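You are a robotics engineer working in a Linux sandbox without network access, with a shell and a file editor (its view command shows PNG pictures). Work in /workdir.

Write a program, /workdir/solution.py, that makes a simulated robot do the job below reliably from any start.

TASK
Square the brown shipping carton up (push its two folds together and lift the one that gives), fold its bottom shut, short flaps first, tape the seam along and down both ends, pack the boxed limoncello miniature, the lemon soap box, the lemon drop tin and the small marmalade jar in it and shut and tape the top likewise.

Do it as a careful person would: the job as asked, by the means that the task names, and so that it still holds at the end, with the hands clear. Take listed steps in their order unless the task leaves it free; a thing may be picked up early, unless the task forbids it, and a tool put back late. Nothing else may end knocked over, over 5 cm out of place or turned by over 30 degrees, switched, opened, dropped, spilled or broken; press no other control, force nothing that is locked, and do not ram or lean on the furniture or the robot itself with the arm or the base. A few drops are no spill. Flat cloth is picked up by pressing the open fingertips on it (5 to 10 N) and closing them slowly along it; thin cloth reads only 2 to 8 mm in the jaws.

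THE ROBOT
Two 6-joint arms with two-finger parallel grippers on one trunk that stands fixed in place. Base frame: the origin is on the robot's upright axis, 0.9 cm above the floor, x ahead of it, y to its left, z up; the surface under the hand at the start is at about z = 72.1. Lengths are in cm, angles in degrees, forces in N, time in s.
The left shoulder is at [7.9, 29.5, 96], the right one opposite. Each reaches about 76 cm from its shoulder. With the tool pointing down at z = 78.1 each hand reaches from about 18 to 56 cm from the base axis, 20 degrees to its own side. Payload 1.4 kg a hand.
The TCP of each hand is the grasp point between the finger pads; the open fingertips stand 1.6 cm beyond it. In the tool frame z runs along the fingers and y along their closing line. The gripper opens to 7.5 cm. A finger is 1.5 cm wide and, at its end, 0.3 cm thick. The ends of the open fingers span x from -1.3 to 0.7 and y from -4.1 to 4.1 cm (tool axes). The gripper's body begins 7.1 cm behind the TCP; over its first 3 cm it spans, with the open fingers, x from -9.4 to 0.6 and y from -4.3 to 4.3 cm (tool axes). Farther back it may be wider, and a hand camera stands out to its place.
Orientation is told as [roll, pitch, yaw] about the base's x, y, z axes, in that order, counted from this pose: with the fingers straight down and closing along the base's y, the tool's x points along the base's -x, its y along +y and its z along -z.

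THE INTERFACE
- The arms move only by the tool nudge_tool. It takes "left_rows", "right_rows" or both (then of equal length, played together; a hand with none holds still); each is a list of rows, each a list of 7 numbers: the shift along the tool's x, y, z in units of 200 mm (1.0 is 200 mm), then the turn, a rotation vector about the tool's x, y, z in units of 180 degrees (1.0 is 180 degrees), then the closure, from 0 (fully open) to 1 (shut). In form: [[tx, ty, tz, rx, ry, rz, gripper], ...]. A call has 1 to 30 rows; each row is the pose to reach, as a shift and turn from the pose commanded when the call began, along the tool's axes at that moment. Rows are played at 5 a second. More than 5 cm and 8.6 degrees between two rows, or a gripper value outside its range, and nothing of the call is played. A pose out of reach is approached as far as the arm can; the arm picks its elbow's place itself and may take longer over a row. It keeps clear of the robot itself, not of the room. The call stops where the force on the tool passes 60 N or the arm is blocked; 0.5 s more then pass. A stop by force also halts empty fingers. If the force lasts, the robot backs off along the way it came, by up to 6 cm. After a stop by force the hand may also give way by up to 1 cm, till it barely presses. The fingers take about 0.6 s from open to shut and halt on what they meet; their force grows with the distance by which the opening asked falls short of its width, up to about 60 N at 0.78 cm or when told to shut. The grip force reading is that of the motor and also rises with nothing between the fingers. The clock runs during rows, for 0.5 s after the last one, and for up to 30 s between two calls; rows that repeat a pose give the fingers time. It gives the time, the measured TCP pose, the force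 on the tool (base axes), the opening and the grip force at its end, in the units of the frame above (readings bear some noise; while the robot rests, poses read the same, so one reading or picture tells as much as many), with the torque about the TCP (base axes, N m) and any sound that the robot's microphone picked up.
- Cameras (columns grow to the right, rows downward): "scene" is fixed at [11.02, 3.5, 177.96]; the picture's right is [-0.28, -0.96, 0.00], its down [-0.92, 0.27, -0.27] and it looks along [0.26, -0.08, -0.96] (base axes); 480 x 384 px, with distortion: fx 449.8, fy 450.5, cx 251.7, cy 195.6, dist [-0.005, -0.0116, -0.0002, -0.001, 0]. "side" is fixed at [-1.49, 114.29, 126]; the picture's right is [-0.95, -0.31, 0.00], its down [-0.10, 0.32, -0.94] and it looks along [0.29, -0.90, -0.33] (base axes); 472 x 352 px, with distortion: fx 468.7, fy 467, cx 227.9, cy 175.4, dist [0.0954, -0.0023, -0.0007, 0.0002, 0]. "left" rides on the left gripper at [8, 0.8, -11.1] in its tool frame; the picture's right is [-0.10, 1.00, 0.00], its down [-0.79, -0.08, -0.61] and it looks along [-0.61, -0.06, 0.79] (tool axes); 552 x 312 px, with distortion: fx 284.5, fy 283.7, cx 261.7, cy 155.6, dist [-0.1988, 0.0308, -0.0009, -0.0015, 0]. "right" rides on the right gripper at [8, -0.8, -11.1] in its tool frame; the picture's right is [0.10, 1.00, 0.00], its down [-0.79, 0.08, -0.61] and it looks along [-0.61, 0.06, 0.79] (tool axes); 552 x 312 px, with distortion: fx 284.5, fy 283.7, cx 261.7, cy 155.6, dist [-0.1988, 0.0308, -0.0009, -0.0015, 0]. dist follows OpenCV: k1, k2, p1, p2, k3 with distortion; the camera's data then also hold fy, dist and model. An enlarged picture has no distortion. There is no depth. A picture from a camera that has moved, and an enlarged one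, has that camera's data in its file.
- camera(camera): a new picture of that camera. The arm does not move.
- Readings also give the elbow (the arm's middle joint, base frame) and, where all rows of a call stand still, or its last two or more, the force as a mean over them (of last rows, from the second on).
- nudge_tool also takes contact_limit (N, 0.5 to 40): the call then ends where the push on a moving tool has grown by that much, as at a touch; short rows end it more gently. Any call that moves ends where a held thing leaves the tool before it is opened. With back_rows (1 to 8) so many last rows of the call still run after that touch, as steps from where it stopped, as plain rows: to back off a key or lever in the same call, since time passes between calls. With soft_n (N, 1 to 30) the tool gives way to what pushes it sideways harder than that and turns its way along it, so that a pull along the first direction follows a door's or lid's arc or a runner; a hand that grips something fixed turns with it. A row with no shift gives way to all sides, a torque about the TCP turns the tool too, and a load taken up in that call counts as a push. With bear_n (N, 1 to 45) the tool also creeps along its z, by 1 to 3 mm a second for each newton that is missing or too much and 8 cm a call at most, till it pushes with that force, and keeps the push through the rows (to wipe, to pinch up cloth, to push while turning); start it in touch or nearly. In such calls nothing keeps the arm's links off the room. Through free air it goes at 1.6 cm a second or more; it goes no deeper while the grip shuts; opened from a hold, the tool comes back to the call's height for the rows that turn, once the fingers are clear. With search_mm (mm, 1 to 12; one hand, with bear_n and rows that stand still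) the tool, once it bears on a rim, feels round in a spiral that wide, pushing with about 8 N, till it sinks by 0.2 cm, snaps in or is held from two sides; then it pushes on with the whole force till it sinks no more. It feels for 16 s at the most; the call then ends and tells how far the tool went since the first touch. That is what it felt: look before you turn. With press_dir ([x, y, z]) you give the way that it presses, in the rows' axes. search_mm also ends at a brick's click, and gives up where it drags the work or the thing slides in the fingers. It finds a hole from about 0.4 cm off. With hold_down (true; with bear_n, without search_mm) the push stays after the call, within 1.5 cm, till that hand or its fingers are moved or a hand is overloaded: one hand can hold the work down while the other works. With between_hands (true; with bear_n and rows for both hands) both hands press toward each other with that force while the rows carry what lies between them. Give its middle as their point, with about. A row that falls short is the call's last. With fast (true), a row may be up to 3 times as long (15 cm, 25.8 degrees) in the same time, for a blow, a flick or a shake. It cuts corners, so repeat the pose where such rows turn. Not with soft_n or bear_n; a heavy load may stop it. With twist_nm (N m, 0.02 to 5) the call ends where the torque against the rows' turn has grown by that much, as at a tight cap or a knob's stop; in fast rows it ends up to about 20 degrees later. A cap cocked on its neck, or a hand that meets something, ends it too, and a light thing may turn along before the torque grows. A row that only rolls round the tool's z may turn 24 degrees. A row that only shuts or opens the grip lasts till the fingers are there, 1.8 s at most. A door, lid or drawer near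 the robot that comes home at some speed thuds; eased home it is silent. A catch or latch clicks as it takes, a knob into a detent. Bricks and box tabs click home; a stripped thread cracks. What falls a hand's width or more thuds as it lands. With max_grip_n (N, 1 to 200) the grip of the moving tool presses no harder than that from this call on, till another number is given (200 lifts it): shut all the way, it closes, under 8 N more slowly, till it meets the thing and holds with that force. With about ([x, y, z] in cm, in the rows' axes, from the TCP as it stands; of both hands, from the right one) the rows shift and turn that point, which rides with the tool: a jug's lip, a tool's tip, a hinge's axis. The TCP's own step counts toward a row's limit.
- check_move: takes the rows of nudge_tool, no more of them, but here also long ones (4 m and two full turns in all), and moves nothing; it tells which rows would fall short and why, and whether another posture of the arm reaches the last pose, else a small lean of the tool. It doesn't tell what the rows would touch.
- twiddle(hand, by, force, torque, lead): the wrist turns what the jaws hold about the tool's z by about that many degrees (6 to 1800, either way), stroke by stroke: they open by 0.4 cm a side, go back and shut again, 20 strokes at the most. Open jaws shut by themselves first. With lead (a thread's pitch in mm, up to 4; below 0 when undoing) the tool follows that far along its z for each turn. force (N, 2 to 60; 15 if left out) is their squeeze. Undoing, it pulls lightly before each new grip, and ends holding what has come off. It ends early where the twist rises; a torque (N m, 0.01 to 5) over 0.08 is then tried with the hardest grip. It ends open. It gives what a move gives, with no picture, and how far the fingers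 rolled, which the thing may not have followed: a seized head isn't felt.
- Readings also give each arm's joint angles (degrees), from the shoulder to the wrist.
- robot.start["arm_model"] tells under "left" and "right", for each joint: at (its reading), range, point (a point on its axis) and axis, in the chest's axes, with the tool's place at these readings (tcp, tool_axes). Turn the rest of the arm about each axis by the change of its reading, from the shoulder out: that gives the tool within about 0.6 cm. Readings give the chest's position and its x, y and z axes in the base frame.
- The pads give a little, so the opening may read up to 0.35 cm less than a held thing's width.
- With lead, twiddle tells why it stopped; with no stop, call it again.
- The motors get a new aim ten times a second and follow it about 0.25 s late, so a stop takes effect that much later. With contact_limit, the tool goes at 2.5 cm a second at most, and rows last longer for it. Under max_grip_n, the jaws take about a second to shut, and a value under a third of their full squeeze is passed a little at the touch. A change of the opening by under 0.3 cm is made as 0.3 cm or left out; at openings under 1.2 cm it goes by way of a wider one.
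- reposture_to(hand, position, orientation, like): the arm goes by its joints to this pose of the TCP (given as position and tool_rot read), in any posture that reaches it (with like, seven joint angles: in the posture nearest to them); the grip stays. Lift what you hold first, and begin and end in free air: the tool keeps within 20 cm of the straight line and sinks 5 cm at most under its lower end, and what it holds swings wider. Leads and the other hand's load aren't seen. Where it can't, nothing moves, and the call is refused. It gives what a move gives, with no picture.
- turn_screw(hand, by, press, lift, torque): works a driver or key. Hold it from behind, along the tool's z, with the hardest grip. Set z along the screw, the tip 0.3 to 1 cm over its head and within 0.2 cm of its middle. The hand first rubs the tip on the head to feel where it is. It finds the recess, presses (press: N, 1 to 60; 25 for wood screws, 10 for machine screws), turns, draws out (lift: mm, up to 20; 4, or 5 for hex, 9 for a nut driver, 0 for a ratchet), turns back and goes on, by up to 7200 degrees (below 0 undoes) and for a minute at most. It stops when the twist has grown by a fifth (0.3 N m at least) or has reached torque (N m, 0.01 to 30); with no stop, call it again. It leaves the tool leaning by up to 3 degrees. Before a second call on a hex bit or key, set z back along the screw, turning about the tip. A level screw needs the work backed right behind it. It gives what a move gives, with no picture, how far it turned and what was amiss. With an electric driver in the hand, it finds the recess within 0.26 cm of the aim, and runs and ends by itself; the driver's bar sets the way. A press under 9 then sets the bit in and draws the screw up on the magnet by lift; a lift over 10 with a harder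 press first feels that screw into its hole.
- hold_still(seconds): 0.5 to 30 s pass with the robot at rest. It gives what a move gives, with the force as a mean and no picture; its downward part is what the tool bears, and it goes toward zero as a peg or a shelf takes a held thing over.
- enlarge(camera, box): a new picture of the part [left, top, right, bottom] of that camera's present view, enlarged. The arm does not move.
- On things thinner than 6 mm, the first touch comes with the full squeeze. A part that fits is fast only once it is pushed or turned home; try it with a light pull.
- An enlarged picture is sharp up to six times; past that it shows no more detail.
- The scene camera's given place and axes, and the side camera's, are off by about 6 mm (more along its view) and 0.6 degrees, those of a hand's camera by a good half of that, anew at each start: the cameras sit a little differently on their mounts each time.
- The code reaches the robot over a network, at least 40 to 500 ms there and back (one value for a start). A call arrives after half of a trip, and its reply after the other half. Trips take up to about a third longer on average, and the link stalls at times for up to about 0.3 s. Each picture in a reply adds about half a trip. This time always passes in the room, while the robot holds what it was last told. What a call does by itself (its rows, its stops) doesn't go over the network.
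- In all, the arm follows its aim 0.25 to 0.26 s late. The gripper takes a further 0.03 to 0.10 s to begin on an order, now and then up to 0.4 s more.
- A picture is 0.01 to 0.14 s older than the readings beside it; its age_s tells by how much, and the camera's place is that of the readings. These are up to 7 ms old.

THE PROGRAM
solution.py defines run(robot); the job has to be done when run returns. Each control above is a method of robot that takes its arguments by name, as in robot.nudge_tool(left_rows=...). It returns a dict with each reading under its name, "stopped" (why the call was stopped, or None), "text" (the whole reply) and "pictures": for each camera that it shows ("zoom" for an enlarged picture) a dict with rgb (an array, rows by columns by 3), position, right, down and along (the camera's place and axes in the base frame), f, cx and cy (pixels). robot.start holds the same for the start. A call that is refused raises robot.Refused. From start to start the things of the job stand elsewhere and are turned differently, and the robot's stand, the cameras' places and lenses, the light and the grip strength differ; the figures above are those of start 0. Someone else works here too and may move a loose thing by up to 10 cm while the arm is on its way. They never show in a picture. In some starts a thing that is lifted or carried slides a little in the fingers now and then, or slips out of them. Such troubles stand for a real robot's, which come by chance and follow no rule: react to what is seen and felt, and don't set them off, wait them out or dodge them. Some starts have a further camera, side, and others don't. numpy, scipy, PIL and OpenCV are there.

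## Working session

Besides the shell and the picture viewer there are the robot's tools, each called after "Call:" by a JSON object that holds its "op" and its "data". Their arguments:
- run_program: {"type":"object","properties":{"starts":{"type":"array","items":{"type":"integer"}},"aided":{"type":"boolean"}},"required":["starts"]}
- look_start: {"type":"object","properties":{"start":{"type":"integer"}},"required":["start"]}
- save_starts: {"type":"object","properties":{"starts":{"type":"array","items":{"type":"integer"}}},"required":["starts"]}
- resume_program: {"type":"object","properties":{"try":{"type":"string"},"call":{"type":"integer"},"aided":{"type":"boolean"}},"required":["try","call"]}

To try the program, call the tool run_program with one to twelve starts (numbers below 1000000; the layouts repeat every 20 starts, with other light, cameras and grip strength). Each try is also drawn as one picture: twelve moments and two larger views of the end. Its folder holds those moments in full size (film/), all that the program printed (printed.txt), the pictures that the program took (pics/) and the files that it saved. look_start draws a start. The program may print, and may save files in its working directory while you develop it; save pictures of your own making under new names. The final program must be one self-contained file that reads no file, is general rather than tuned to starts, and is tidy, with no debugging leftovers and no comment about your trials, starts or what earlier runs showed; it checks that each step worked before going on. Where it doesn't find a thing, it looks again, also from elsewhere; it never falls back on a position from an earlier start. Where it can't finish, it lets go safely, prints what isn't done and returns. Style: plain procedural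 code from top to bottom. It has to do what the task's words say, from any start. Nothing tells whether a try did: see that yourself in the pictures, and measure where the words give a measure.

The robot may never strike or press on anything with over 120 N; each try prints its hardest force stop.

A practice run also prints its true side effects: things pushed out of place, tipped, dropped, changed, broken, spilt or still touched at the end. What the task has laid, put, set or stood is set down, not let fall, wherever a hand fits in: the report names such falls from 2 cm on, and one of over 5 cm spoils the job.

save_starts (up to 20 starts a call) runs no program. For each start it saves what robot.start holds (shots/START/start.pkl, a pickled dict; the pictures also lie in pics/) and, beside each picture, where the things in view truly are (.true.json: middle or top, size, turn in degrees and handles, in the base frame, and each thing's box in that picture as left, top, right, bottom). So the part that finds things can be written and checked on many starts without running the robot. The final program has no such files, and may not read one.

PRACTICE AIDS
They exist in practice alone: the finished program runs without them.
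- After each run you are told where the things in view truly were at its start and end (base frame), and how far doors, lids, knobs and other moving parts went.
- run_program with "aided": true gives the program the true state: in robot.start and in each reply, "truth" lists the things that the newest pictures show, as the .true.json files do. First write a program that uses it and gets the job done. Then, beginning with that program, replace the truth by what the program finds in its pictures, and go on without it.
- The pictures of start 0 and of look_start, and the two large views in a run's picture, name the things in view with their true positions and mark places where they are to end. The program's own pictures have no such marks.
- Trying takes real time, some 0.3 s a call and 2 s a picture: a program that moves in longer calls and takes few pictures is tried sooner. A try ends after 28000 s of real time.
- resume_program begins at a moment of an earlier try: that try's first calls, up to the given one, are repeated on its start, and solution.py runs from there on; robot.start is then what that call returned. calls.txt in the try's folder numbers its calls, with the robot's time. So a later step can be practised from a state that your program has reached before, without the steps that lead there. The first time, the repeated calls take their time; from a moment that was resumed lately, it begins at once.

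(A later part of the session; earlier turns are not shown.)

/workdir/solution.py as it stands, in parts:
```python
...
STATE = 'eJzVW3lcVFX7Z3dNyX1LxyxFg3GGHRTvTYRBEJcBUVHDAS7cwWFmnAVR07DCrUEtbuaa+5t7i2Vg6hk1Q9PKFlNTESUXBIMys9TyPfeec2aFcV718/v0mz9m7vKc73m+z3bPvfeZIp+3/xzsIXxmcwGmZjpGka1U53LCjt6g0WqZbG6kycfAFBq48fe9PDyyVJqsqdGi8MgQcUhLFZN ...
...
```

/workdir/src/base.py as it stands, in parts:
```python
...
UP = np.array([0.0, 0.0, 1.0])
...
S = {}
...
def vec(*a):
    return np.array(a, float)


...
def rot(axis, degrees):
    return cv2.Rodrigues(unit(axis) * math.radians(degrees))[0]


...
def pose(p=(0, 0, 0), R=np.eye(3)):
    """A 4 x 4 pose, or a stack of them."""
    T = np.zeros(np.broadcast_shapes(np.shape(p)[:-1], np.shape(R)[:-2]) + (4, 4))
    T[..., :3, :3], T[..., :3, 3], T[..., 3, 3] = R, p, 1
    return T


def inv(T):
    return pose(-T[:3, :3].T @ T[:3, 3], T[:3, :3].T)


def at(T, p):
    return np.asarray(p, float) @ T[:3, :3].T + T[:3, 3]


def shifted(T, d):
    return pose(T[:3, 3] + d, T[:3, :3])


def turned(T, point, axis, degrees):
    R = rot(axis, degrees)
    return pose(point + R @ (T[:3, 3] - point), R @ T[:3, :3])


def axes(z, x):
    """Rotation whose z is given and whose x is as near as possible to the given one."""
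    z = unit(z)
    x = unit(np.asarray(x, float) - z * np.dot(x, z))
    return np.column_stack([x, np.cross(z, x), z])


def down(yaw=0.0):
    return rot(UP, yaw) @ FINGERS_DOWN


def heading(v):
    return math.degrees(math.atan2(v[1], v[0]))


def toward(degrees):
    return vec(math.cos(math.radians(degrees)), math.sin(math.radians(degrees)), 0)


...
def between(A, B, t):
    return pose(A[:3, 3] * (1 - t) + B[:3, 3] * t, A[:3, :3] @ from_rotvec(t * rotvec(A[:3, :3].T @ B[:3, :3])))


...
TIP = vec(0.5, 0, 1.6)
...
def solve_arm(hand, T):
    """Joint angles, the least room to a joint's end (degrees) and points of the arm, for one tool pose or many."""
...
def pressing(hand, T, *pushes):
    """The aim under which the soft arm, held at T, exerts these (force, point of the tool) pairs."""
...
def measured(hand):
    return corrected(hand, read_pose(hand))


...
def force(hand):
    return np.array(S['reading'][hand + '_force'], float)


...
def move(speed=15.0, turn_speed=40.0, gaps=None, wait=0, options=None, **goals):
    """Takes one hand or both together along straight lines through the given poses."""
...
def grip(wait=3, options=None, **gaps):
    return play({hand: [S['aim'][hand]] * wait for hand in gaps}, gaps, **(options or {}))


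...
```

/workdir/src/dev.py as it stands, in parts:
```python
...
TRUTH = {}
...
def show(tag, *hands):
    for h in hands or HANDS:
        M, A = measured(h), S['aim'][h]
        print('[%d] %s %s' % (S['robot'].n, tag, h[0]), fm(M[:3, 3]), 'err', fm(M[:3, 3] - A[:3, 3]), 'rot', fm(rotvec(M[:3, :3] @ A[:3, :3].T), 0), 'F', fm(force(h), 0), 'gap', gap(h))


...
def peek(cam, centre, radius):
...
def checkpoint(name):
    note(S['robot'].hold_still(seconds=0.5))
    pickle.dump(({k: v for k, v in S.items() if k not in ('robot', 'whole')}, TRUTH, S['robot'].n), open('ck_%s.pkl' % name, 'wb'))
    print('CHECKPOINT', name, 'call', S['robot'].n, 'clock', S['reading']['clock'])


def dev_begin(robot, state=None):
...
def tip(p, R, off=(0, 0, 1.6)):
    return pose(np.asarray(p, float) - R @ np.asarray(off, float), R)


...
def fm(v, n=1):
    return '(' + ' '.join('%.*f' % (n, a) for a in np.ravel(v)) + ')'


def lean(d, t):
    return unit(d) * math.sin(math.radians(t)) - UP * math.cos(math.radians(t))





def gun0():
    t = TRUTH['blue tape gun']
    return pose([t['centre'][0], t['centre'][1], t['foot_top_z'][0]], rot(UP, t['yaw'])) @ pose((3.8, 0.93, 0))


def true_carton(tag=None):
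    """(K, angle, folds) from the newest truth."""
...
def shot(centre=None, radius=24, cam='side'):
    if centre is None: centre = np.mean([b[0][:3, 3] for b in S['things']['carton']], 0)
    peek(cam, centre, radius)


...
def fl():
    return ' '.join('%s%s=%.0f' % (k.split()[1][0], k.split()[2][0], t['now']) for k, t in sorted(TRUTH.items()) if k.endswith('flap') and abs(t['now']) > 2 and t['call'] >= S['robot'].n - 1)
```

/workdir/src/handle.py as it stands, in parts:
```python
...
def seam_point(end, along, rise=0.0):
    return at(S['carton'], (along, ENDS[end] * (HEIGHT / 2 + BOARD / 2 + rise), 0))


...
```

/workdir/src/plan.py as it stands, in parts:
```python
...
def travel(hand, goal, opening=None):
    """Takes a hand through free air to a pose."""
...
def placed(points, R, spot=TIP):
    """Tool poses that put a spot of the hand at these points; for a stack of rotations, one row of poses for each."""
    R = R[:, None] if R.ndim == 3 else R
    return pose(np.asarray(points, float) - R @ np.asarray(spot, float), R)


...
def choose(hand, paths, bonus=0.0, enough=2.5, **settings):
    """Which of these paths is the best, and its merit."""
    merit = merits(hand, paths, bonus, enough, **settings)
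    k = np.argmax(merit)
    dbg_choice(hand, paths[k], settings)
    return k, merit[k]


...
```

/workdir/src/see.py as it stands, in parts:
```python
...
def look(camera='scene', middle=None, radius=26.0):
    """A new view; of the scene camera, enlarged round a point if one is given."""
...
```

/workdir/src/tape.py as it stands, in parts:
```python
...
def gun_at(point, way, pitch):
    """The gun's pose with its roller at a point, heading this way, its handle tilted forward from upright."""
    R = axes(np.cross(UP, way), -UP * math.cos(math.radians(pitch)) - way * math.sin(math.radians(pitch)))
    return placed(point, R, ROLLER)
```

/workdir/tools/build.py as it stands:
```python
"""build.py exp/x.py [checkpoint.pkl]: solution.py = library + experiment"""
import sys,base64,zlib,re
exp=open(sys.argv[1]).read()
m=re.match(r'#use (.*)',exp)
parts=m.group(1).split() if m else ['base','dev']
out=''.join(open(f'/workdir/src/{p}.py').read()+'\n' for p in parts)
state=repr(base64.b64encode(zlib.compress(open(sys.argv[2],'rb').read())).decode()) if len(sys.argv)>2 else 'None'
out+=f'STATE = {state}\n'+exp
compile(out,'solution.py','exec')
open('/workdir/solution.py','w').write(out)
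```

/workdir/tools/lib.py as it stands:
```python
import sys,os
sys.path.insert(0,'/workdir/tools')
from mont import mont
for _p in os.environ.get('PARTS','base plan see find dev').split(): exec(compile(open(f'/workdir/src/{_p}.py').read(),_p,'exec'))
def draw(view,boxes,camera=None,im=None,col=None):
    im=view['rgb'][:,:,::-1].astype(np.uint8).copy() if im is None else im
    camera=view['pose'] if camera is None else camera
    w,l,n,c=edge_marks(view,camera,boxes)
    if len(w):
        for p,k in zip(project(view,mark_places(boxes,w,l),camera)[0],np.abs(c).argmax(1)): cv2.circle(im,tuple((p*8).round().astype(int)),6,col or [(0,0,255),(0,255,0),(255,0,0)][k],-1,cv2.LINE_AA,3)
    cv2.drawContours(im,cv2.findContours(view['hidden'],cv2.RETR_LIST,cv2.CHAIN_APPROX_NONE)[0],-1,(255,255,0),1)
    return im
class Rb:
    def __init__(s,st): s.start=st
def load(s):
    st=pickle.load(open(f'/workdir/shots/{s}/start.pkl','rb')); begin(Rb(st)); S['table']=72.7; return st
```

View /workdir/view/a.png

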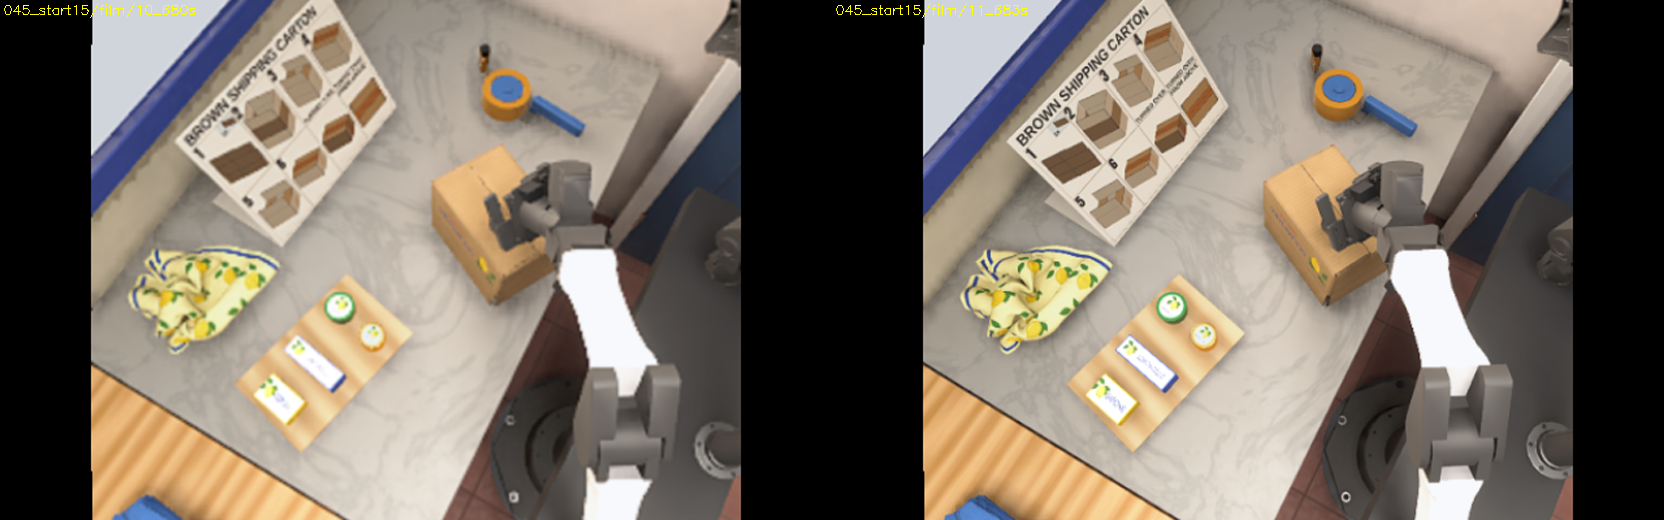

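```bash
cd /workdir && for d in runs/0[01]*; do echo -n "$d:$(ls $d/pics | grep -c png):$(grep -c -i 'gun0()' $d/solution.py) "; done; cat exp/g1.py; cat tools/mont.py
```

```text
runs/002_start5:9:0 runs/003_start1:5:0 runs/004_start2:13:0 runs/005_start3:17:0 runs/006_start19:11:0 runs/007_start5:10:0 runs/008_start2:14:0 runs/009_start3:7:0 runs/010_start3:10:0 runs/011_start4:4:0 runs/012_start15:10:0 runs/013_start15:1:0 runs/014_start15:2:0 runs/015_start15:11:2 runs/016_start15:9:1 runs/017_start15:3:1 runs/018_start15:11:1 runs/019_start11:54:1 runs/019_start15:54:1 runs/019_start5:54:1 def run(robot):
    robot=dev_begin(robot)
    move(right=eased('right',pose((52,-50,98),down(-20))),wait=2)
    robot.camera(camera='right')
    if 'blue tape gun' not in TRUTH: TRUTH['blue tape gun']=dict(centre=[56.7,-51.5,75],yaw=-3,foot_top_z=[72,78],call=0)
    print(TRUTH['blue tape gun'])
    G=gun0(); tau=35
    H=tip((-8.3,-2.75,0.7),axes(lean(vec(1,0,0),tau),vec(-1,0,0)))
    S['H']=H
    move(right=shifted(G@H,(0,0,8)),wait=2); robot.camera(camera='right')
    move(right=G@H,speed=6,wait=2); show('at','right'); robot.camera(camera='right')
    grip(right=0); show('grip','right')
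    move(right=shifted(G@H,(0,0,12)),speed=8,wait=3); show('lift','right'); robot.camera(camera='right'); tstate(gun=True)
    peek('side',at(G,(0,0,12)),22)
    u=toward(170)
    T=gun_at(vec(58,-27,80),u,20)@H
    move(right=[shifted(G@H,(-3,0,24)),T],speed=10,turn_speed=30,wait=3); show('up','right'); robot.camera(camera='right'); tstate(gun=True)
    print('expected centre',at(measured('right')@inv(H),(-3.8,-0.93,2.9)))
    peek('side',vec(55,-27,88),25)
    checkpoint('gun')
import sys,cv2,numpy as np
def mont(files,out,cols=3,scale=1.0,label=True):
    ims=[]
    for f in files:
        im=cv2.imread(f) if isinstance(f,str) else f
        if im is None: continue
        im=cv2.resize(im,None,fx=scale,fy=scale,interpolation=cv2.INTER_CUBIC if scale>1 else cv2.INTER_AREA)
        if label and isinstance(f,str): cv2.putText(im,'/'.join(f.split('/')[-3:]).replace('/pics','').replace('.png',''),(3,14),0,0.45,(0,255,255),1)
        ims.append(im)
    h=max(i.shape[0] for i in ims);w=max(i.shape[1] for i in ims)
    rows=(len(ims)+cols-1)//cols
    M=np.zeros((rows*h,min(cols,len(ims))*w,3),np.uint8)
    for k,i in enumerate(ims):
        r,c=divmod(k,cols);M[r*h:r*h+i.shape[0],c*w:c*w+i.shape[1]]=i
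    cv2.imwrite(out,M)
if __name__=='__main__':
    mont(sys.argv[4:],sys.argv[1],int(sys.argv[2]),float(sys.argv[3]))
```

```bash
cd /workdir && python3 tools/mont.py view/a.png 3 1.1 $(ls runs/015_start15/pics/*.png | grep -v 000_ | tail -6) $(ls runs/016_start15/pics/*.png | grep -v 000_ | tail -3)
```

```text
(no output)
```

View /workdir/view/a.png

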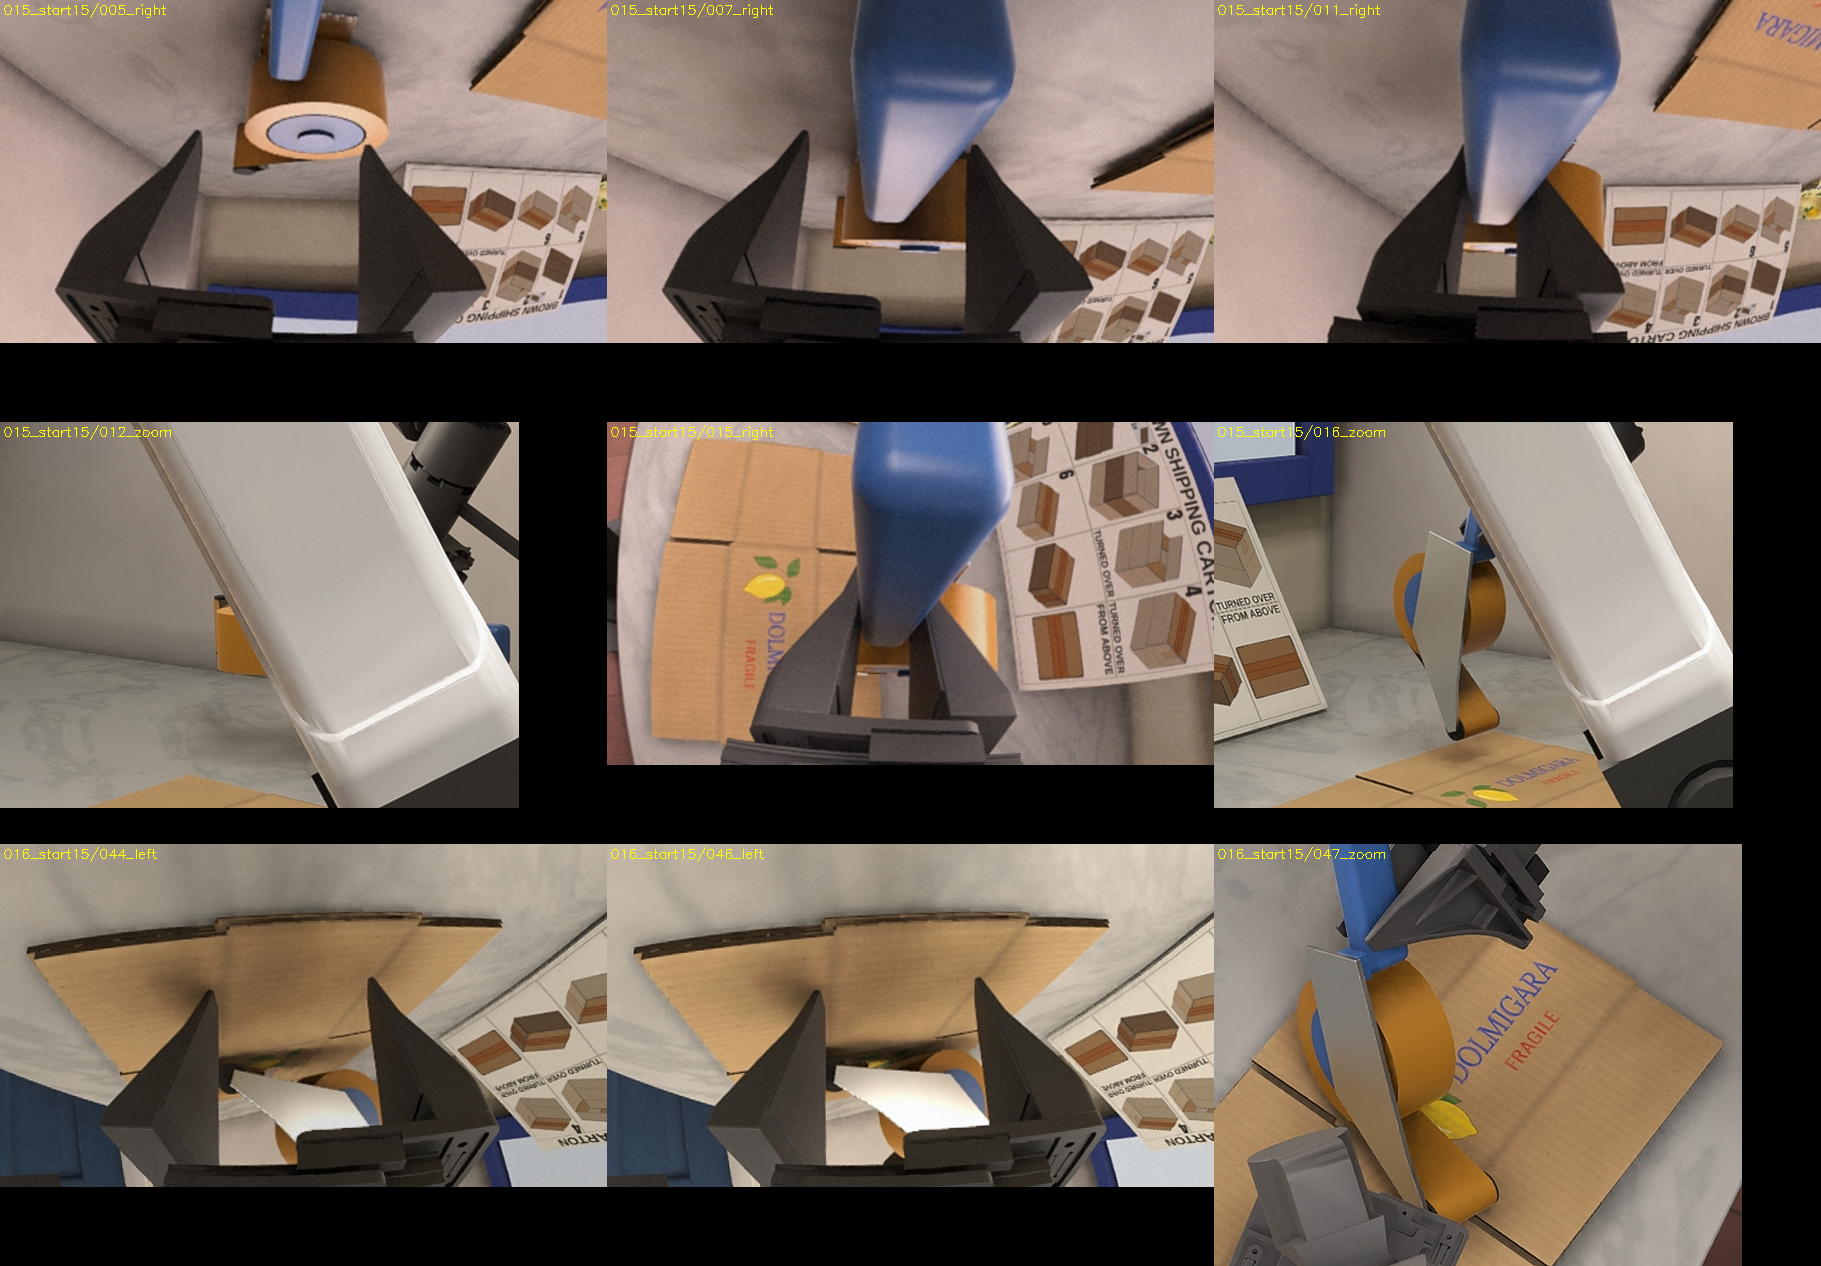

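```bash
cd /workdir && cat > /tmp/s1.py <<'EOF'
import os;os.environ['PARTS']='base plan see find square handle tape dev'
exec(open('/workdir/tools/lib.py').read())
load(15)
def stations(top,u,p1,p2):
    return np.array([gun_at(top+u*s+UP*z,u,p) for s,z,p in ((-15,-5,p1),(-12.5,1,p1+10),(0,1.2,(p1+p2)/2),(12.5,1,p2),(15,-5,p2),(12.5,-5,p2-20))])
for hand in ('right',):
  for cam in (-1,1):
    for tau in (10,35,50,65):
      for gx in (-8.3,):
        H=tip((gx,-2.75,0.9),axes(lean(vec(1,0,0),tau),vec(cam,0,0)))
        print(hand,'cam',cam,'tau',tau)
        for h in (17.9,10.5):
          for cx in (36,42,48):
            out=[]
            for cy in (-35,-25,-15,-5):
                r=np.array([solve_arm(hand,stations(vec(cx,cy,72.7+h),toward(az),15,50)@H)[1].min() for az in range(0,360,5)])
                ok=np.nonzero(r>5)[0]*5
                out.append('%3.0f@%3d[%s]'%(r.max(),r.argmax()*5,'%d-%d'%(ok[0],ok[-1]) if len(ok) else ''))
            print('  h',h,'x',cx,' '.join(out))
EOF
python3 /tmp/s1.py
```

```text
right cam -1 tau 10
  h 17.9 x 36 -28@125[] -27@145[] -20@180[]   2@195[]
  h 17.9 x 42   1@145[]  -4@160[]   4@180[]  -1@190[]
  h 17.9 x 48   3@150[]  -2@165[]  -0@175[] -10@185[]
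  h 10.5 x 36  -3@145[]  -3@160[]   1@180[]   7@200[200-200]
  h 10.5 x 42   6@150[150-150]   6@165[165-165]   4@180[]  -8@195[]
  h 10.5 x 48  -8@150[]  -1@165[]  -8@175[]  -7@185[]
right cam -1 tau 35
  h 17.9 x 36 -13@135[] -17@155[] -32@210[]   7@200[200-200]
  h 17.9 x 42 -22@145[] -23@170[]   5@180[180-180]  -2@185[]
  h 17.9 x 48   1@150[]   4@160[]  -1@170[]  -9@175[]
  h 10.5 x 36 -13@135[]  -8@155[] -12@205[]   9@205[205-205]
  h 10.5 x 42  -0@150[]  -1@165[]   7@190[190-190]  -4@195[]
  h 10.5 x 48  -0@155[]   2@170[]  -4@180[]  -5@180[]
right cam -1 tau 50
  h 17.9 x 36 -29@140[] -31@160[] -25@180[]  -3@200[]
  h 17.9 x 42 -28@175[] -22@165[]  -8@185[]  -9@190[]
  h 17.9 x 48  -5@150[]  -7@165[] -13@170[] -15@175[]
  h 10.5 x 36 -16@180[] -13@160[] -11@180[]   3@210[]
  h 10.5 x 42  -9@175[]  -9@190[]   5@190[]  -2@195[]
  h 10.5 x 48  -2@160[]   2@170[]  -1@175[]  -8@180[]
right cam -1 tau 65
  h 17.9 x 36 -32@190[] -32@210[] -23@180[] -20@215[]
  h 17.9 x 42 -25@185[] -25@200[] -20@200[] -24@195[]
  h 17.9 x 48 -19@155[] -20@170[] -23@175[] -32@175[]
  h 10.5 x 36 -15@190[] -15@210[] -12@225[]  -1@215[]
  h 10.5 x 42  -7@185[]  -7@200[]  -1@200[]  -9@200[]
  h 10.5 x 48  -7@160[]  -4@175[]  -7@180[] -21@185[]
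right cam 1 tau 10
  h 17.9 x 36  22@100[45-125]  22@120[65-145]  26@130[80-170]  33@145[100-175]
  h 17.9 x 42  30@ 95[50-125]  30@110[65-140]  34@125[80-180]  40@140[100-190]
  h 17.9 x 48  38@ 95[55-130]  39@110[70-145]  41@125[85-160]  47@135[105-180]
  h 10.5 x 36  16@ 90[65-105]  16@105[80-120]  19@125[80-140]  29@135[95-165]
  h 10.5 x 42  23@ 85[45-110]  23@105[60-125]  28@115[80-145]  35@130[100-160]
  h 10.5 x 48  34@ 90[55-120]  33@105[65-130]  36@115[85-145]  39@125[100-165]
right cam 1 tau 35
  h 17.9 x 36  21@115[85-135]  21@135[100-155]  24@160[115-180]  33@170[130-195]
  h 17.9 x 42  29@130[80-150]  29@145[95-165]  34@155[110-180]  38@160[125-180]
  h 17.9 x 48  37@120[85-140]  38@135[95-155]  37@140[110-160]  35@140[125-160]
  h 10.5 x 36  21@115[75-140]  21@135[95-160]  24@155[110-180]  30@165[125-185]
  h 10.5 x 42  27@115[75-150]  27@130[90-165]  30@145[105-170]  36@155[120-180]
  h 10.5 x 48  34@115[80-135]  35@130[90-150]  37@140[105-165]  41@150[120-175]
right cam 1 tau 50
  h 17.9 x 36   8@120[115-130]   8@140[130-145]  21@160[140-180]  30@165[145-190]
  h 17.9 x 42  29@125[100-150]  29@140[115-165]  30@150[130-170]  26@145[140-165]
  h 17.9 x 48  29@110[100-130]  29@120[110-145]  25@130[125-145]   7@140[140-140]
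  h 10.5 x 36  25@120[95-140]  25@140[115-160]  28@165[125-185]  32@175[135-205]
  h 10.5 x 42  29@130[90-155]  29@150[105-170]  32@160[120-185]  34@160[135-185]
  h 10.5 x 48  34@125[90-150]  35@140[105-165]  34@145[120-165]  31@140[135-160]
right cam 1 tau 65
  h 17.9 x 36  -8@130[]  -9@145[]   1@170[]   6@165[165-165]
  h 17.9 x 42   9@130[125-140]   9@150[140-155]   7@150[150-150]  -7@150[]
  h 17.9 x 48  -2@110[]  -2@125[] -10@135[] -26@140[]
  h 10.5 x 36   8@130[120-135]   8@150[140-155]  18@170[145-185]  29@170[155-210]
  h 10.5 x 42  28@135[110-155]  27@150[125-170]  30@155[135-190]  15@150[150-165]
  h 10.5 x 48  22@115[105-135]  21@130[120-150]  15@135[135-145]  -6@145[]
```

```bash
cd /workdir && cat tools/maps.py; python3 -c "
import pickle,numpy as np,math
L=pickle.load(open('tools/lay.pkl','rb'))
for s in range(20):
    l=L[s]
    g=l.get('blue tape gun'); lf=l.get('carton leaflet')
    print(s, g and (g['centre'][:2],g['yaw'],'rel',round((g['yaw']-math.degrees(math.atan2(g['centre'][1]+30,g['centre'][0]-6))+180)%360-180)), lf and (lf['centre'][:2],lf['yaw']))
print(L[0].keys())
"
```

```text
import pickle,sys,json,glob
exec(open('/workdir/src/base.py').read())
sys.path.insert(0,'tools');from mont import mont
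ims=[];LAY={}
for s in range(20):
    st=pickle.load(open(f'shots/{s}/start.pkl','rb'));c=st['pictures']['scene']
    T={}
    for f in glob.glob(f'/workdir/shots/{s}/pics/*.true.json'):
        for t in json.load(open(f))['things']: T[t['name'].replace('brown shipping ','')]=t
    lw=T['carton left wall']; ax=np.array(lw['axis']); yaw=heading(-ax)-90
    if 'carton' in T: yaw=T['carton']['yaw']
    ctr=np.array(lw['centre'])+3.5*toward(yaw); ctr[2]-=0.8
    LAY[s]=dict(T=T,yaw=yaw,ctr=ctr)
    k=3.0
    X,Y=np.meshgrid(95-np.arange(int(95*k))/k,60-np.arange(int(155*k))/k,indexing='ij')
    d=np.stack([X,Y,X*0+ctr[2]],-1)-c['position'];z=d@c['along'];a=d@c['right']/z;b=d@c['down']/z;r=a*a+b*b;g=1+c['dist'][0]*r+c['dist'][1]*r*r
    im=cv2.remap(c['rgb'][:,:,::-1].copy(),(c['cx']+c['f']*a*g).astype('f'),(c['cy']+c['fy']*b*g).astype('f'),cv2.INTER_LINEAR)
    P=lambda p:(int((60-p[1])*k),int((95-p[0])*k))
    for y in (30,-30):
        cv2.circle(im,P((6,y)),int(53*k),(0,255,0),1)
    cv2.circle(im,P((6,30)),int(70*k),(0,255,255),1)
    C=pose(ctr,rot(UP,yaw));cv2.polylines(im,[np.array([P(at(C,(x,y,0))) for x,y in((-11,-12.5),(26,-12.5),(26,12.5),(-11,12.5))])],False,(0,0,255),1)
    cv2.circle(im,P(at(C,(7,-12.5,0))),4,(0,0,255),-1)
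    cv2.putText(im,str(s),(3,20),0,0.7,(255,255,0),2);ims.append(im)
    print(s,round(yaw),np.round(at(C,(7.5,0,0))),end='; ')
mont(ims,'view/a.png',4);pickle.dump(LAY,open('tools/lay.pkl','wb'))
0 None None
1 None None
2 None None
3 None None
4 None None
5 None None
6 None None
7 None None
8 None None
9 None None
10 None None
11 None None
12 None None
13 None None
14 None None
15 None None
16 None None
17 None None
18 None None
19 None None
dict_keys(['T', 'yaw', 'ctr'])
```

```bash
cd /workdir && python3 -c "
import pickle,numpy as np,math
L=pickle.load(open('tools/lay.pkl','rb'))
for s in range(20):
    l=L[s]['T']
    g=l.get('blue tape gun'); lf=l.get('carton leaflet')
    print(s, g and (g['centre'][:2],g['yaw'],'rel',round((g['yaw']-math.degrees(math.atan2(g['centre'][1]+30,g['centre'][0]-6))+180)%360-180)), lf and (lf['centre'][:2],lf['yaw']))
"; python3 tools/maps.py >/dev/null
```

```text
0 None ([69.5, -27.1], -97.0)
1 None None
2 ([34.9, -72.0], -5.0, 'rel', 50) None
3 None None
4 None None
5 None None
6 None None
7 None None
8 None None
9 None None
10 None None
11 None None
12 None None
13 None None
14 None None
15 None None
16 None None
17 None None
18 None None
19 None None
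```

View /workdir/view/a.png

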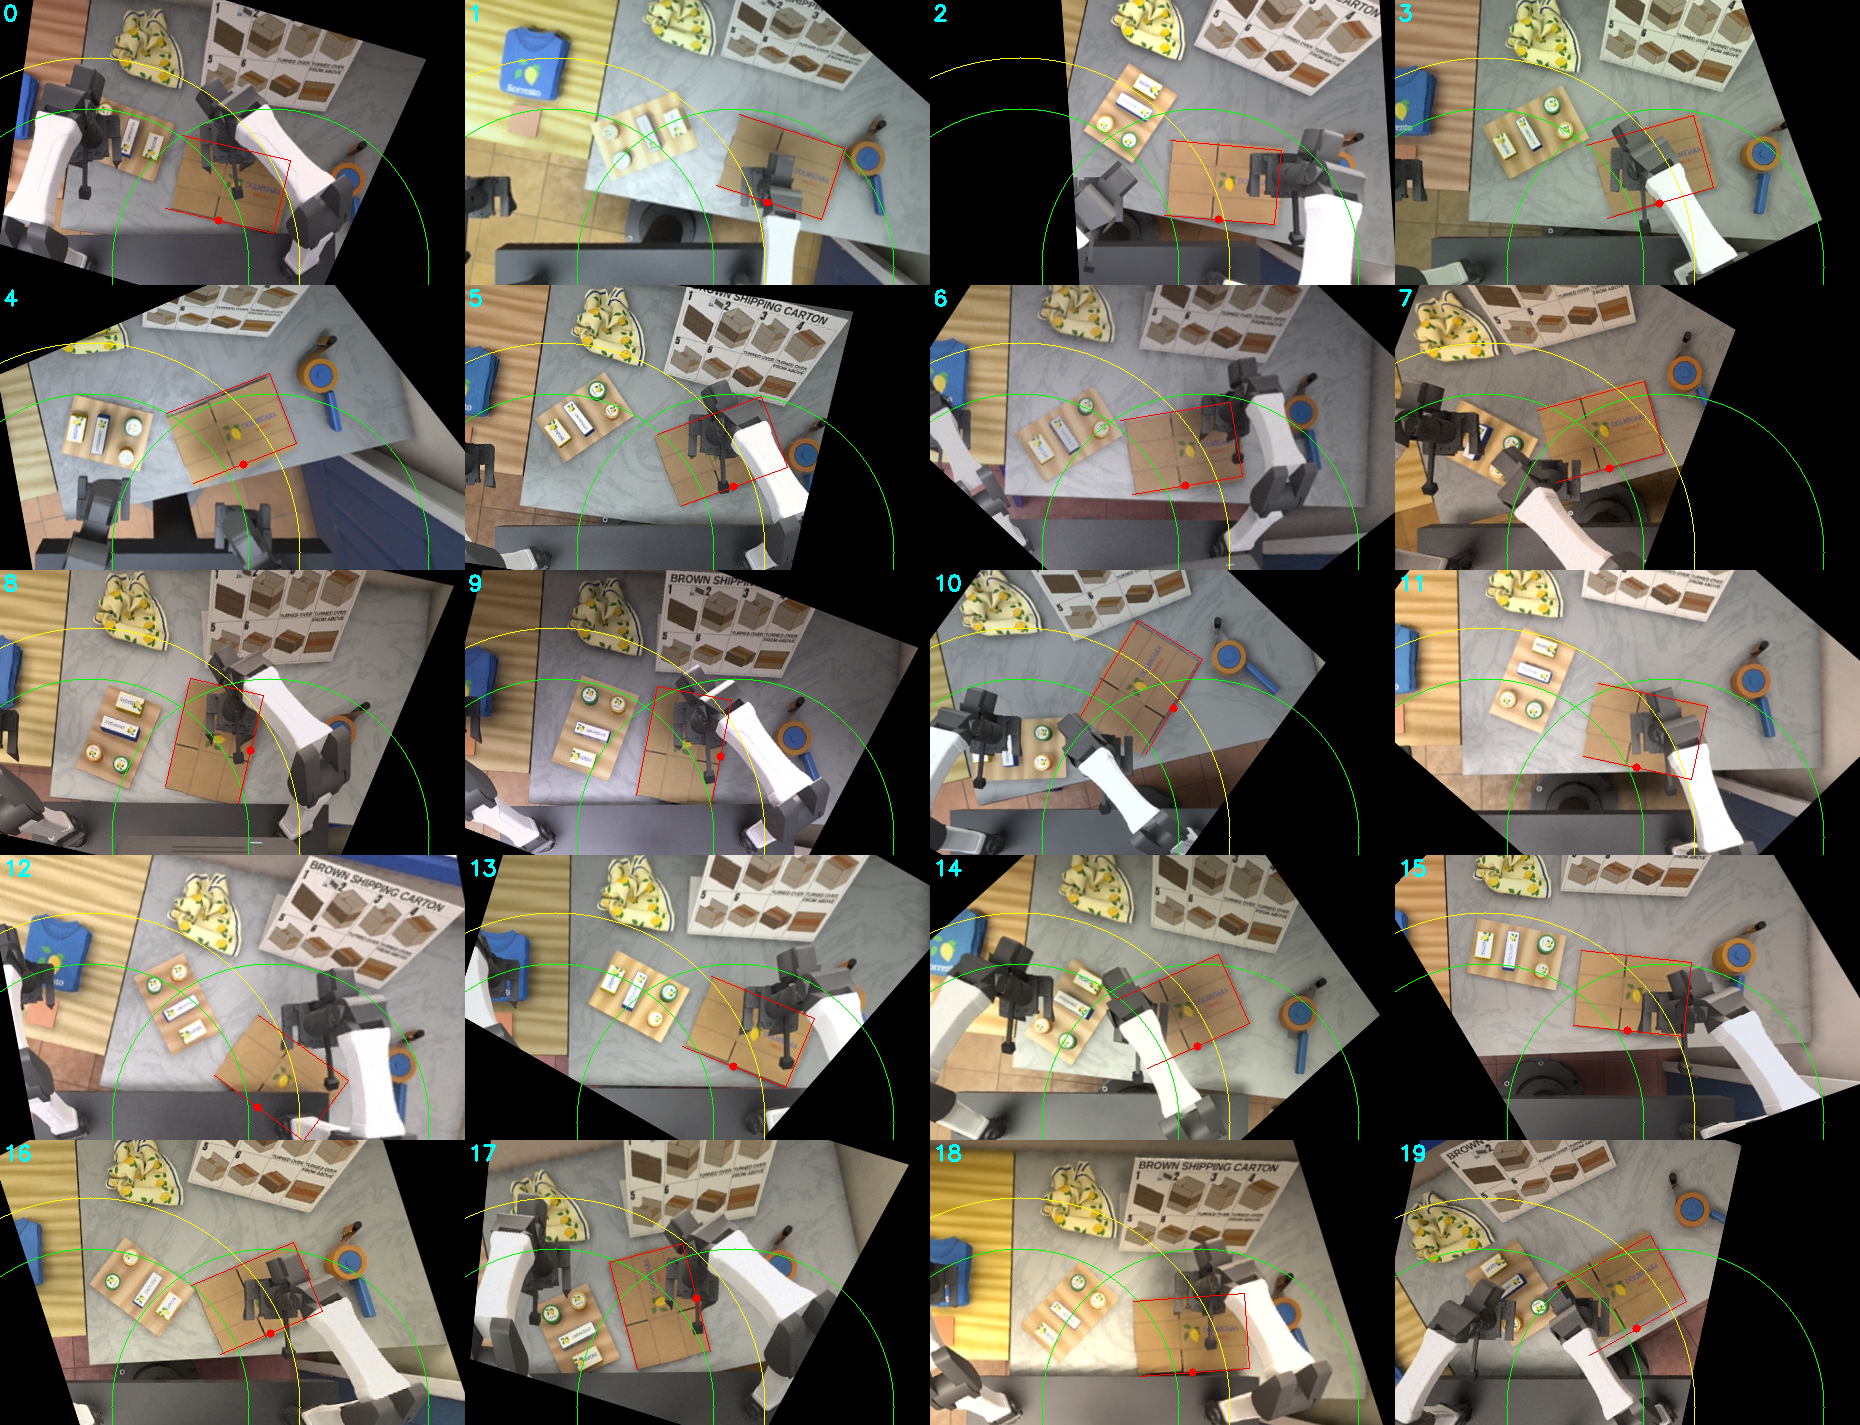

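```bash
cd /workdir && cat > src/tape.py <<'EOF'
# ---------------------------------------------------------------- the tape gun

ROLLER, ROLLER_RADIUS, GUN_WEIGHT, GUN_MIDDLE = vec(10.6, -6.15, 2.9), 1.2, 4.7, vec(-1, -0.5, 2.5)
GUN_BALLS = np.array([(*(2.8 * toward(a))[:2], 2.9, 3.1) for a in range(0, 360, 45)] + [(x, -2.75, 2.9, 1.8) for x in (-11, -14, -17.3)]
                     + [(6.5, -3.5, 2.9, 2.2)])
GUN_GRIP = placed((-7.2, -2.75, 0.9), rot((0, 1, 0), -20) @ down(180))


def gun_at(point, way, pitch):
    """The gun's pose with its roller at a point, heading this way, its handle tilted forward from upright."""
    R = axes(np.cross(UP, way), -UP * math.cos(math.radians(pitch)) - way * math.sin(math.radians(pitch)))
    return placed(point, R, ROLLER)


def note_gun(G):
    S['gun'] = G
    S['things']['gun'] = [(G @ pose(p), vec(*half)) for p, half in (
        ((0, 0, 2.9), (5, 5, 2.9)), ((8, -4.5, 2.9), (3.8, 2.8, 2.9)), ((-12.3, -2.75, 2.9), (6.5, 1.4, 1.8)))]


def swing_gun(goal):
    """Turns the gun about its roll as it lies on the bench."""
    G = S['gun']
    grips = [placed((x, -2.75, 1.2), rot((0, 1, 0), -lean) @ down()) for x in (-9, -12) for lean in range(0, 51, 10)]
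    way = [between(G, goal, t) for t in np.linspace(0, 1, 5)]
    paths = np.array([[T @ H for T in [shifted(G, 7 * UP)] + way + [shifted(goal, 7 * UP)]] for H in grips])
    del S['things']['gun']
    path = list(paths[choose('right', paths, opening=6, touching=True)[0]])
    note_gun(G)
    travel('right', path[0], 6)
    move(right=path[1], speed=6, wait=1)
    grip(right=0, wait=5)
    move(right=[pressing('right', T, (3 * UP, TIP)) for T in path[1:-1]] + [path[-2]], speed=8, turn_speed=25, wait=2)
    grip(right=6)
    move(right=path[-1], speed=8)
    note_gun(goal)


def bearing(G, push=(0, 0, 0)):
    """The right hand's aim that holds the gun in this pose and pushes so with its roller."""
    return pressing('right', G @ GUN_GRIP, (GUN_WEIGHT * UP, at(inv(GUN_GRIP), GUN_MIDDLE)), (push, at(inv(GUN_GRIP), ROLLER)))


def take_gun():
    """Turns the gun till the right hand can take its handle with the camera to the front, and lifts it."""
    for turn in range(0, 121, 10):
        G = turned(S['gun'], S['gun'][:3, 3], UP, turn)
        if solve_arm('right', np.array([shifted(G, z * UP) @ GUN_GRIP for z in (0, 10)]))[1].min() > 6:
            break
    print('turn', turn)
    if turn:
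        swing_gun(G)
    travel('right', shifted(G, 8 * UP) @ GUN_GRIP, 7)
    look('right'); print('gun err', fm((inv(G) @ gun0())[:3, 3]), '%.1f' % heading((inv(G) @ gun0())[:3, 0]))
    move(right=G @ GUN_GRIP, speed=6, wait=2)
    grip(right=0, wait=5)
    del S['things']['gun']
    S['held']['right'] = np.column_stack([at(inv(GUN_GRIP), GUN_BALLS[:, :3]), GUN_BALLS[:, 3]])
    move(right=[bearing(shifted(G, z * UP)) for z in (1, 12)], speed=8, wait=2)
EOF
cat > exp/t1.py <<'EOF'
#use base plan see find square handle tape dev
def run(robot):
    robot=dev_begin(robot,STATE); S['whole']=look()
    TRUTH.setdefault('blue tape gun',dict(centre=[56.7,-51.5,75],yaw=-3,foot_top_z=[72,78],call=0))
    G=gun0(); G[2,3]=S['table']; S['G0']=G; S['things'].pop('blue tape gun',None); note_gun(G)
    peek('scene',at(G,(5,-3,4)),10)
    take_gun(); look('right'); H=GUN_GRIP; show('lift','right')
    K=S['carton']; u=-K[:3,0]; top=seam_point('bottom',0)
    def A(s,z,th,F=vec(0,0,0)): return bearing(gun_at(top+u*s+UP*z,u,th),F)
    def rep(t):
        G=measured('right')@inv(H); d=at(G,ROLLER)-top
        print(t,'roller',fm([d@u,d@np.cross(UP,u),d[2]]),'F',fm(force('right'),0),fl())
    travel('right',A(-16,2,5)); move(right=A(-15,-5,5),speed=6,wait=2); rep('off'); shot(cam='scene'); shot(); look('right')
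    checkpoint('gun')
    move(right=A(-12.55,-5,5,4*u),speed=3,wait=4); rep('wall'); shot(top-12*u,12)
    move(right=A(-12.55,-1,5,4*u),speed=3,wait=2); rep('up'); shot(top-12*u,12)
    move(right=[A(-11.35-1.2*math.cos(a),1.2*math.sin(a),10,4*(u*math.cos(a)-UP*math.sin(a))) for a in np.radians([0,30,60,90])],speed=3,wait=2); rep('edge'); shot(top-12*u,12)
    move(right=A(-6,1.2,10,-6*UP),speed=3,wait=2); rep('top'); shot(top-12*u,12,cam='scene'); shot(top-12*u,12)
    true_carton(''); print([k for k,t in TRUTH.items() if 'tape' in k]); checkpoint('top')
EOF
python3 tools/build.py exp/t1.py runs/045_start15/ck_held.pkl && python3 tools/dry.py 15 v 2>&1 | tail -20
```

```text
turn 120
   choose r free 1.0 room -62 z (0.00 0.00 -1.00) q (-22 82 14 85 90 -135)
Traceback (most recent call last):
  File "/workdir/tools/dry.py", line 23, in <module>
    G['run'](R()); print('dry ok')
    ~~~~~~~~^^^^^
  File "/workdir/solution.py", line 1358, in run
    take_gun(); look('right'); H=GUN_GRIP; show('lift','right')
    ~~~~~~~~^^
  File "/workdir/solution.py", line 1181, in take_gun
    swing_gun(G)
    ~~~~~~~~~^^^
  File "/workdir/solution.py", line 1159, in swing_gun
    travel('right', path[0], 6)
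    ~~~~~~^^^^^^^^^^^^^^^^^^^^^
  File "/workdir/solution.py", line 415, in travel
    raise Failed('the %s hand cannot reach %s %s' % (hand, np.round(goal[:3, 3]), np.round(solve_arm(hand, goal)[0])))
<run_path>.Failed: the right hand cannot reach [ 52. -53.  81.] [-25.  80.  14.  86.  90. -18.]
```

```bash
cd /workdir && cat > /tmp/s2.py <<'EOF'
import os;os.environ['PARTS']='base plan see find square handle tape dev'
exec(open('/workdir/tools/lib.py').read())
load(15)
for tau in (20,30):
  H=placed((-7.2, -2.75, 0.9), rot((0, 1, 0), -tau) @ down(180))
  for x,y,yaw in ((60.5,-51,-3),(39,-71,-5),(72,-40,60),(66,-40,35),(66,-37,15),(24,-72,-15),(42,-74,-10),(35,-55,0)):
    print(tau,x,y,yaw)
    for back in (0,7,14):
        G0=pose((x,y,72.7),rot(UP,yaw))@pose((-back,0,0))
        print('   ',back,' '.join('%3.0f'%solve_arm('right',np.array([shifted(turned(G0,G0[:3,3],UP,t),z*UP)@H for z in (0,5)]))[1].min() for t in range(0,121,10)))
EOF
python3 /tmp/s2.py
```

```text
20 60.5 -51 -3
    0 -34 -22  -9   2   1 -21 -43 -63 -82 -99 -115 -128 -138
    7 -29 -16  -4   8  19  10 -11 -30 -49 -65 -80 -92 -101
    14 -22  -9   3  14  25  32  19  -2 -17 -33 -46 -57 -65
20 39 -71 -5
    0   2  14  15  -6 -27 -46 -63 -78 -92 -102 -111 -116 -119
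    7  11  22  27   6 -13 -31 -46 -60 -71 -80 -87 -91 -92
    14  21  31  28  14  -4 -20 -34 -46 -55 -62 -67 -69 -68
20 72 -40 60
    0 -69 -91 -112 -131 -149 -164 -177 -188 -196 -202 -204 -204 -200
    7 -69 -90 -110 -129 -145 -159 -171 -180 -186 -190 -191 -189 -184
    14 -74 -94 -113 -130 -145 -158 -168 -175 -180 -182 -181 -177 -171
20 66 -40 35
    0  -3  -5 -27 -49 -69 -89 -107 -123 -137 -149 -158 -164 -168
    7   5  11 -11 -32 -52 -71 -88 -103 -115 -126 -133 -138 -140
    14  13  21  -0 -20 -40 -57 -72 -86 -96 -105 -111 -114 -114
20 66 -37 15
    0 -30 -18  -6   3 -18 -40 -61 -81 -100 -117 -131 -144 -153
    7 -25 -12  -0  11  11 -10 -31 -50 -68 -84 -97 -108 -117
    14 -18  -5   7  18  28  17  -3 -21 -38 -52 -65 -75 -82
20 24 -72 -15
    0  12  23  33  20   1 -17 -32 -46 -57 -66 -73 -77 -78
    7  23  33  32  22   9  -6 -20 -32 -41 -48 -52 -54 -54
    14  34  38  29  20  10  -8 -13 -22 -29 -34 -36 -35 -33
20 42 -74 -10
    0  -6   6   4 -18 -39 -59 -78 -95 -109 -122 -131 -139 -143
    7   2  13  21  -1 -21 -40 -57 -73 -86 -97 -105 -111 -114
    14  12  22  31  12  -7 -25 -41 -54 -66 -75 -81 -85 -87
20 35 -55 0
    0   5  17  27  36  36  28  19   8  -9 -13 -22 -28 -32
    7  19  29  39  43  36  29  23  16   9   2  -5 -13 -13
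    14  35  43  46  40  35  29  24  19  15  11   9   8   8
30 60.5 -51 -3
    0 -35 -22  -9   3   6 -20 -45 -69 -92 -112 -129 -144 -156
    7 -29 -16  -3   9  21   9 -15 -38 -60 -79 -95 -109 -120
    14 -21  -8   5  17  29  31  12 -10 -30 -47 -62 -75 -84
30 39 -71 -5
    0   4  16  16  -9 -33 -55 -75 -93 -108 -120 -130 -136 -140
    7  14  25  25   1 -22 -42 -60 -76 -89 -99 -107 -112 -113
    14  25  36  24   5 -15 -34 -49 -63 -74 -82 -87 -90 -89
30 72 -40 60
    0 -67 -93 -118 -140 -161 -179 -194 -206 -216 -222 -225 -225 -222
    7 -70 -95 -118 -140 -159 -175 -188 -199 -207 -211 -212 -210 -205
    14 -77 -101 -123 -143 -160 -175 -186 -195 -201 -203 -202 -198 -192
30 66 -40 35
    0  -2   2 -24 -50 -74 -98 -119 -137 -153 -167 -177 -184 -189
    7   6  15 -11 -36 -60 -81 -101 -118 -132 -144 -153 -158 -161
    14  15  23  -3 -27 -49 -69 -87 -102 -115 -124 -131 -135 -136
30 66 -37 15
    0 -31 -18  -5   7 -14 -40 -65 -89 -111 -130 -147 -161 -172
    7 -25 -12   1  13  13 -12 -36 -59 -80 -98 -113 -126 -136
    14 -17  -4   9  21  32  13 -10 -32 -51 -67 -82 -93 -102
30 24 -72 -15
    0  15  26  33  14  -8 -28 -46 -62 -75 -85 -93 -97 -99
    7  27  37  29  15  -9 -20 -36 -49 -60 -68 -73 -75 -75
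    14  34  34  23  10 -12 -17 -30 -41 -49 -54 -57 -57 -54
30 42 -74 -10
    0  -5   7   8 -18 -43 -67 -88 -108 -125 -139 -150 -158 -164
    7   4  16  22  -4 -28 -50 -70 -87 -102 -115 -124 -131 -135
    14  14  26  30   6 -16 -37 -55 -70 -83 -94 -101 -106 -108
30 35 -55 0
    0   9  21  31  41  32  21   8 -12 -18 -31 -41 -48 -53
    7  25  35  44  39  30  21  12   2 -15 -18 -19 -22 -25
    14  41  49  42  34  26  19  12   6  -1  -7 -13 -19 -18
```

```bash
cd /workdir && python3 - <<'EOF'
s=open('src/tape.py').read()
a=s.index("    for turn in range(0, 121, 10):"); b=s.index("    look('right'); print('gun err'")
s=s[:a]+'''    moves = sorted(((back, left, turn) for back in range(0, 21, 2) for left in range(0, 13, 2) for turn in range(-30, 81, 10)),
                   key=lambda m: np.linalg.norm(vec(1, 1.3, 0.05) * m))
    for back, left, turn in moves:
        G = S['gun'] @ pose((-back, left, 0), rot(UP, turn))
        if solve_arm('right', np.array([shifted(G, z * UP) @ GUN_GRIP for z in (0, 8)]))[1].min() > 12:
            break
    print('gun move', back, left, turn)
    if back or left or turn:
        swing_gun(G)
    travel('right', shifted(G, 7 * UP) @ GUN_GRIP, 7)
'''+s[b:]
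s=s.replace("for z in (1, 12)]","for z in (1, 7)]")
open('src/tape.py','w').write(s)
EOF
python3 tools/build.py exp/t1.py runs/045_start15/ck_held.pkl && python3 tools/dry.py 15 v 2>&1 | tail -20
```

```text
gun move 4 2 50
   choose r free 4.5 room 14 z (0.47 0.44 -0.77) q (-39 64 48 61 51 -79)
gun err (1.0 -4.3 0.7) -50.0
[286] lift r (54.0 -55.8 83.3) err (0.0 -0.0 0.0) rot (-0 -0 0) F (0 -0 0) gap 0.0
Traceback (most recent call last):
  File "/workdir/tools/dry.py", line 23, in <module>
    G['run'](R()); print('dry ok')
    ~~~~~~~~^^^^^
  File "/workdir/solution.py", line 1366, in run
    travel('right',A(-16,2,5)); move(right=A(-15,-5,5),speed=6,wait=2); rep('off'); shot(cam='scene'); shot(); look('right')
                   ~^^^^^^^^^
  File "/workdir/solution.py", line 1362, in A
    def A(s,z,th,F=vec(0,0,0)): return bearing(gun_at(top+u*s+UP*z,u,th),F)
                                       ~~~~~~~^^^^^^^^^^^^^^^^^^^^^^^^^^^^^
  File "/workdir/solution.py", line 1170, in bearing
    return pressing('right', G @ GUN_GRIP, (GUN_WEIGHT * UP, at(inv(GUN_GRIP), GUN_MIDDLE)), (push, at(inv(GUN_GRIP), ROLLER)))
  File "/workdir/solution.py", line 219, in pressing
    raise Failed('the %s hand cannot reach %s %s' % (hand, np.round(T[:3, 3]), np.round(q)))
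<run_path>.Failed: the right hand cannot reach [ 62. -25. 110.] [ -8.  55.  14.  69.  27. -50.]
```

```bash
cd /workdir && sed -i "s/travel('right',A(-16,2,5)); move(right=A(-15,-5,5),speed=6,wait=2)/travel('right',A(-16,-3,14)); move(right=A(-15,-5,12),speed=6,wait=2)/; s/,-5,5,4\*u/,-5,12,4*u/; s/,-1,5,4\*u/,-1,14,4*u/; s/sin(a),10,4/sin(a),18,4/; s/1.2,10,-6/1.2,18,-6/" exp/t1.py && python3 tools/build.py exp/t1.py runs/045_start15/ck_held.pkl && python3 tools/dry.py 15 v 2>&1 | tail -12
```

```text
   choose r free 4.5 room 14 z (0.47 0.44 -0.77) q (-39 64 48 61 51 -79)
gun err (1.0 -4.3 0.7) -50.0
[286] lift r (54.0 -55.8 83.3) err (0.0 -0.0 0.0) rot (-0 -0 0) F (0 -0 0) gap 0.0
off roller (-18.1 -1.8 -1.0) F (0 -0 0) 
CHECKPOINT gun call 292 clock 0.0
wall roller (-7.7 -2.0 -3.3) F (0 -0 0) 
up roller (-7.9 -2.0 0.7) F (0 -0 0) 
edge roller (-12.3 -0.4 2.1) F (0 -0 0) 
top roller (-5.6 0.4 0.4) F (0 -0 0) 
['blue tape gun']
CHECKPOINT top call 302 clock 0.0
dry ok
```

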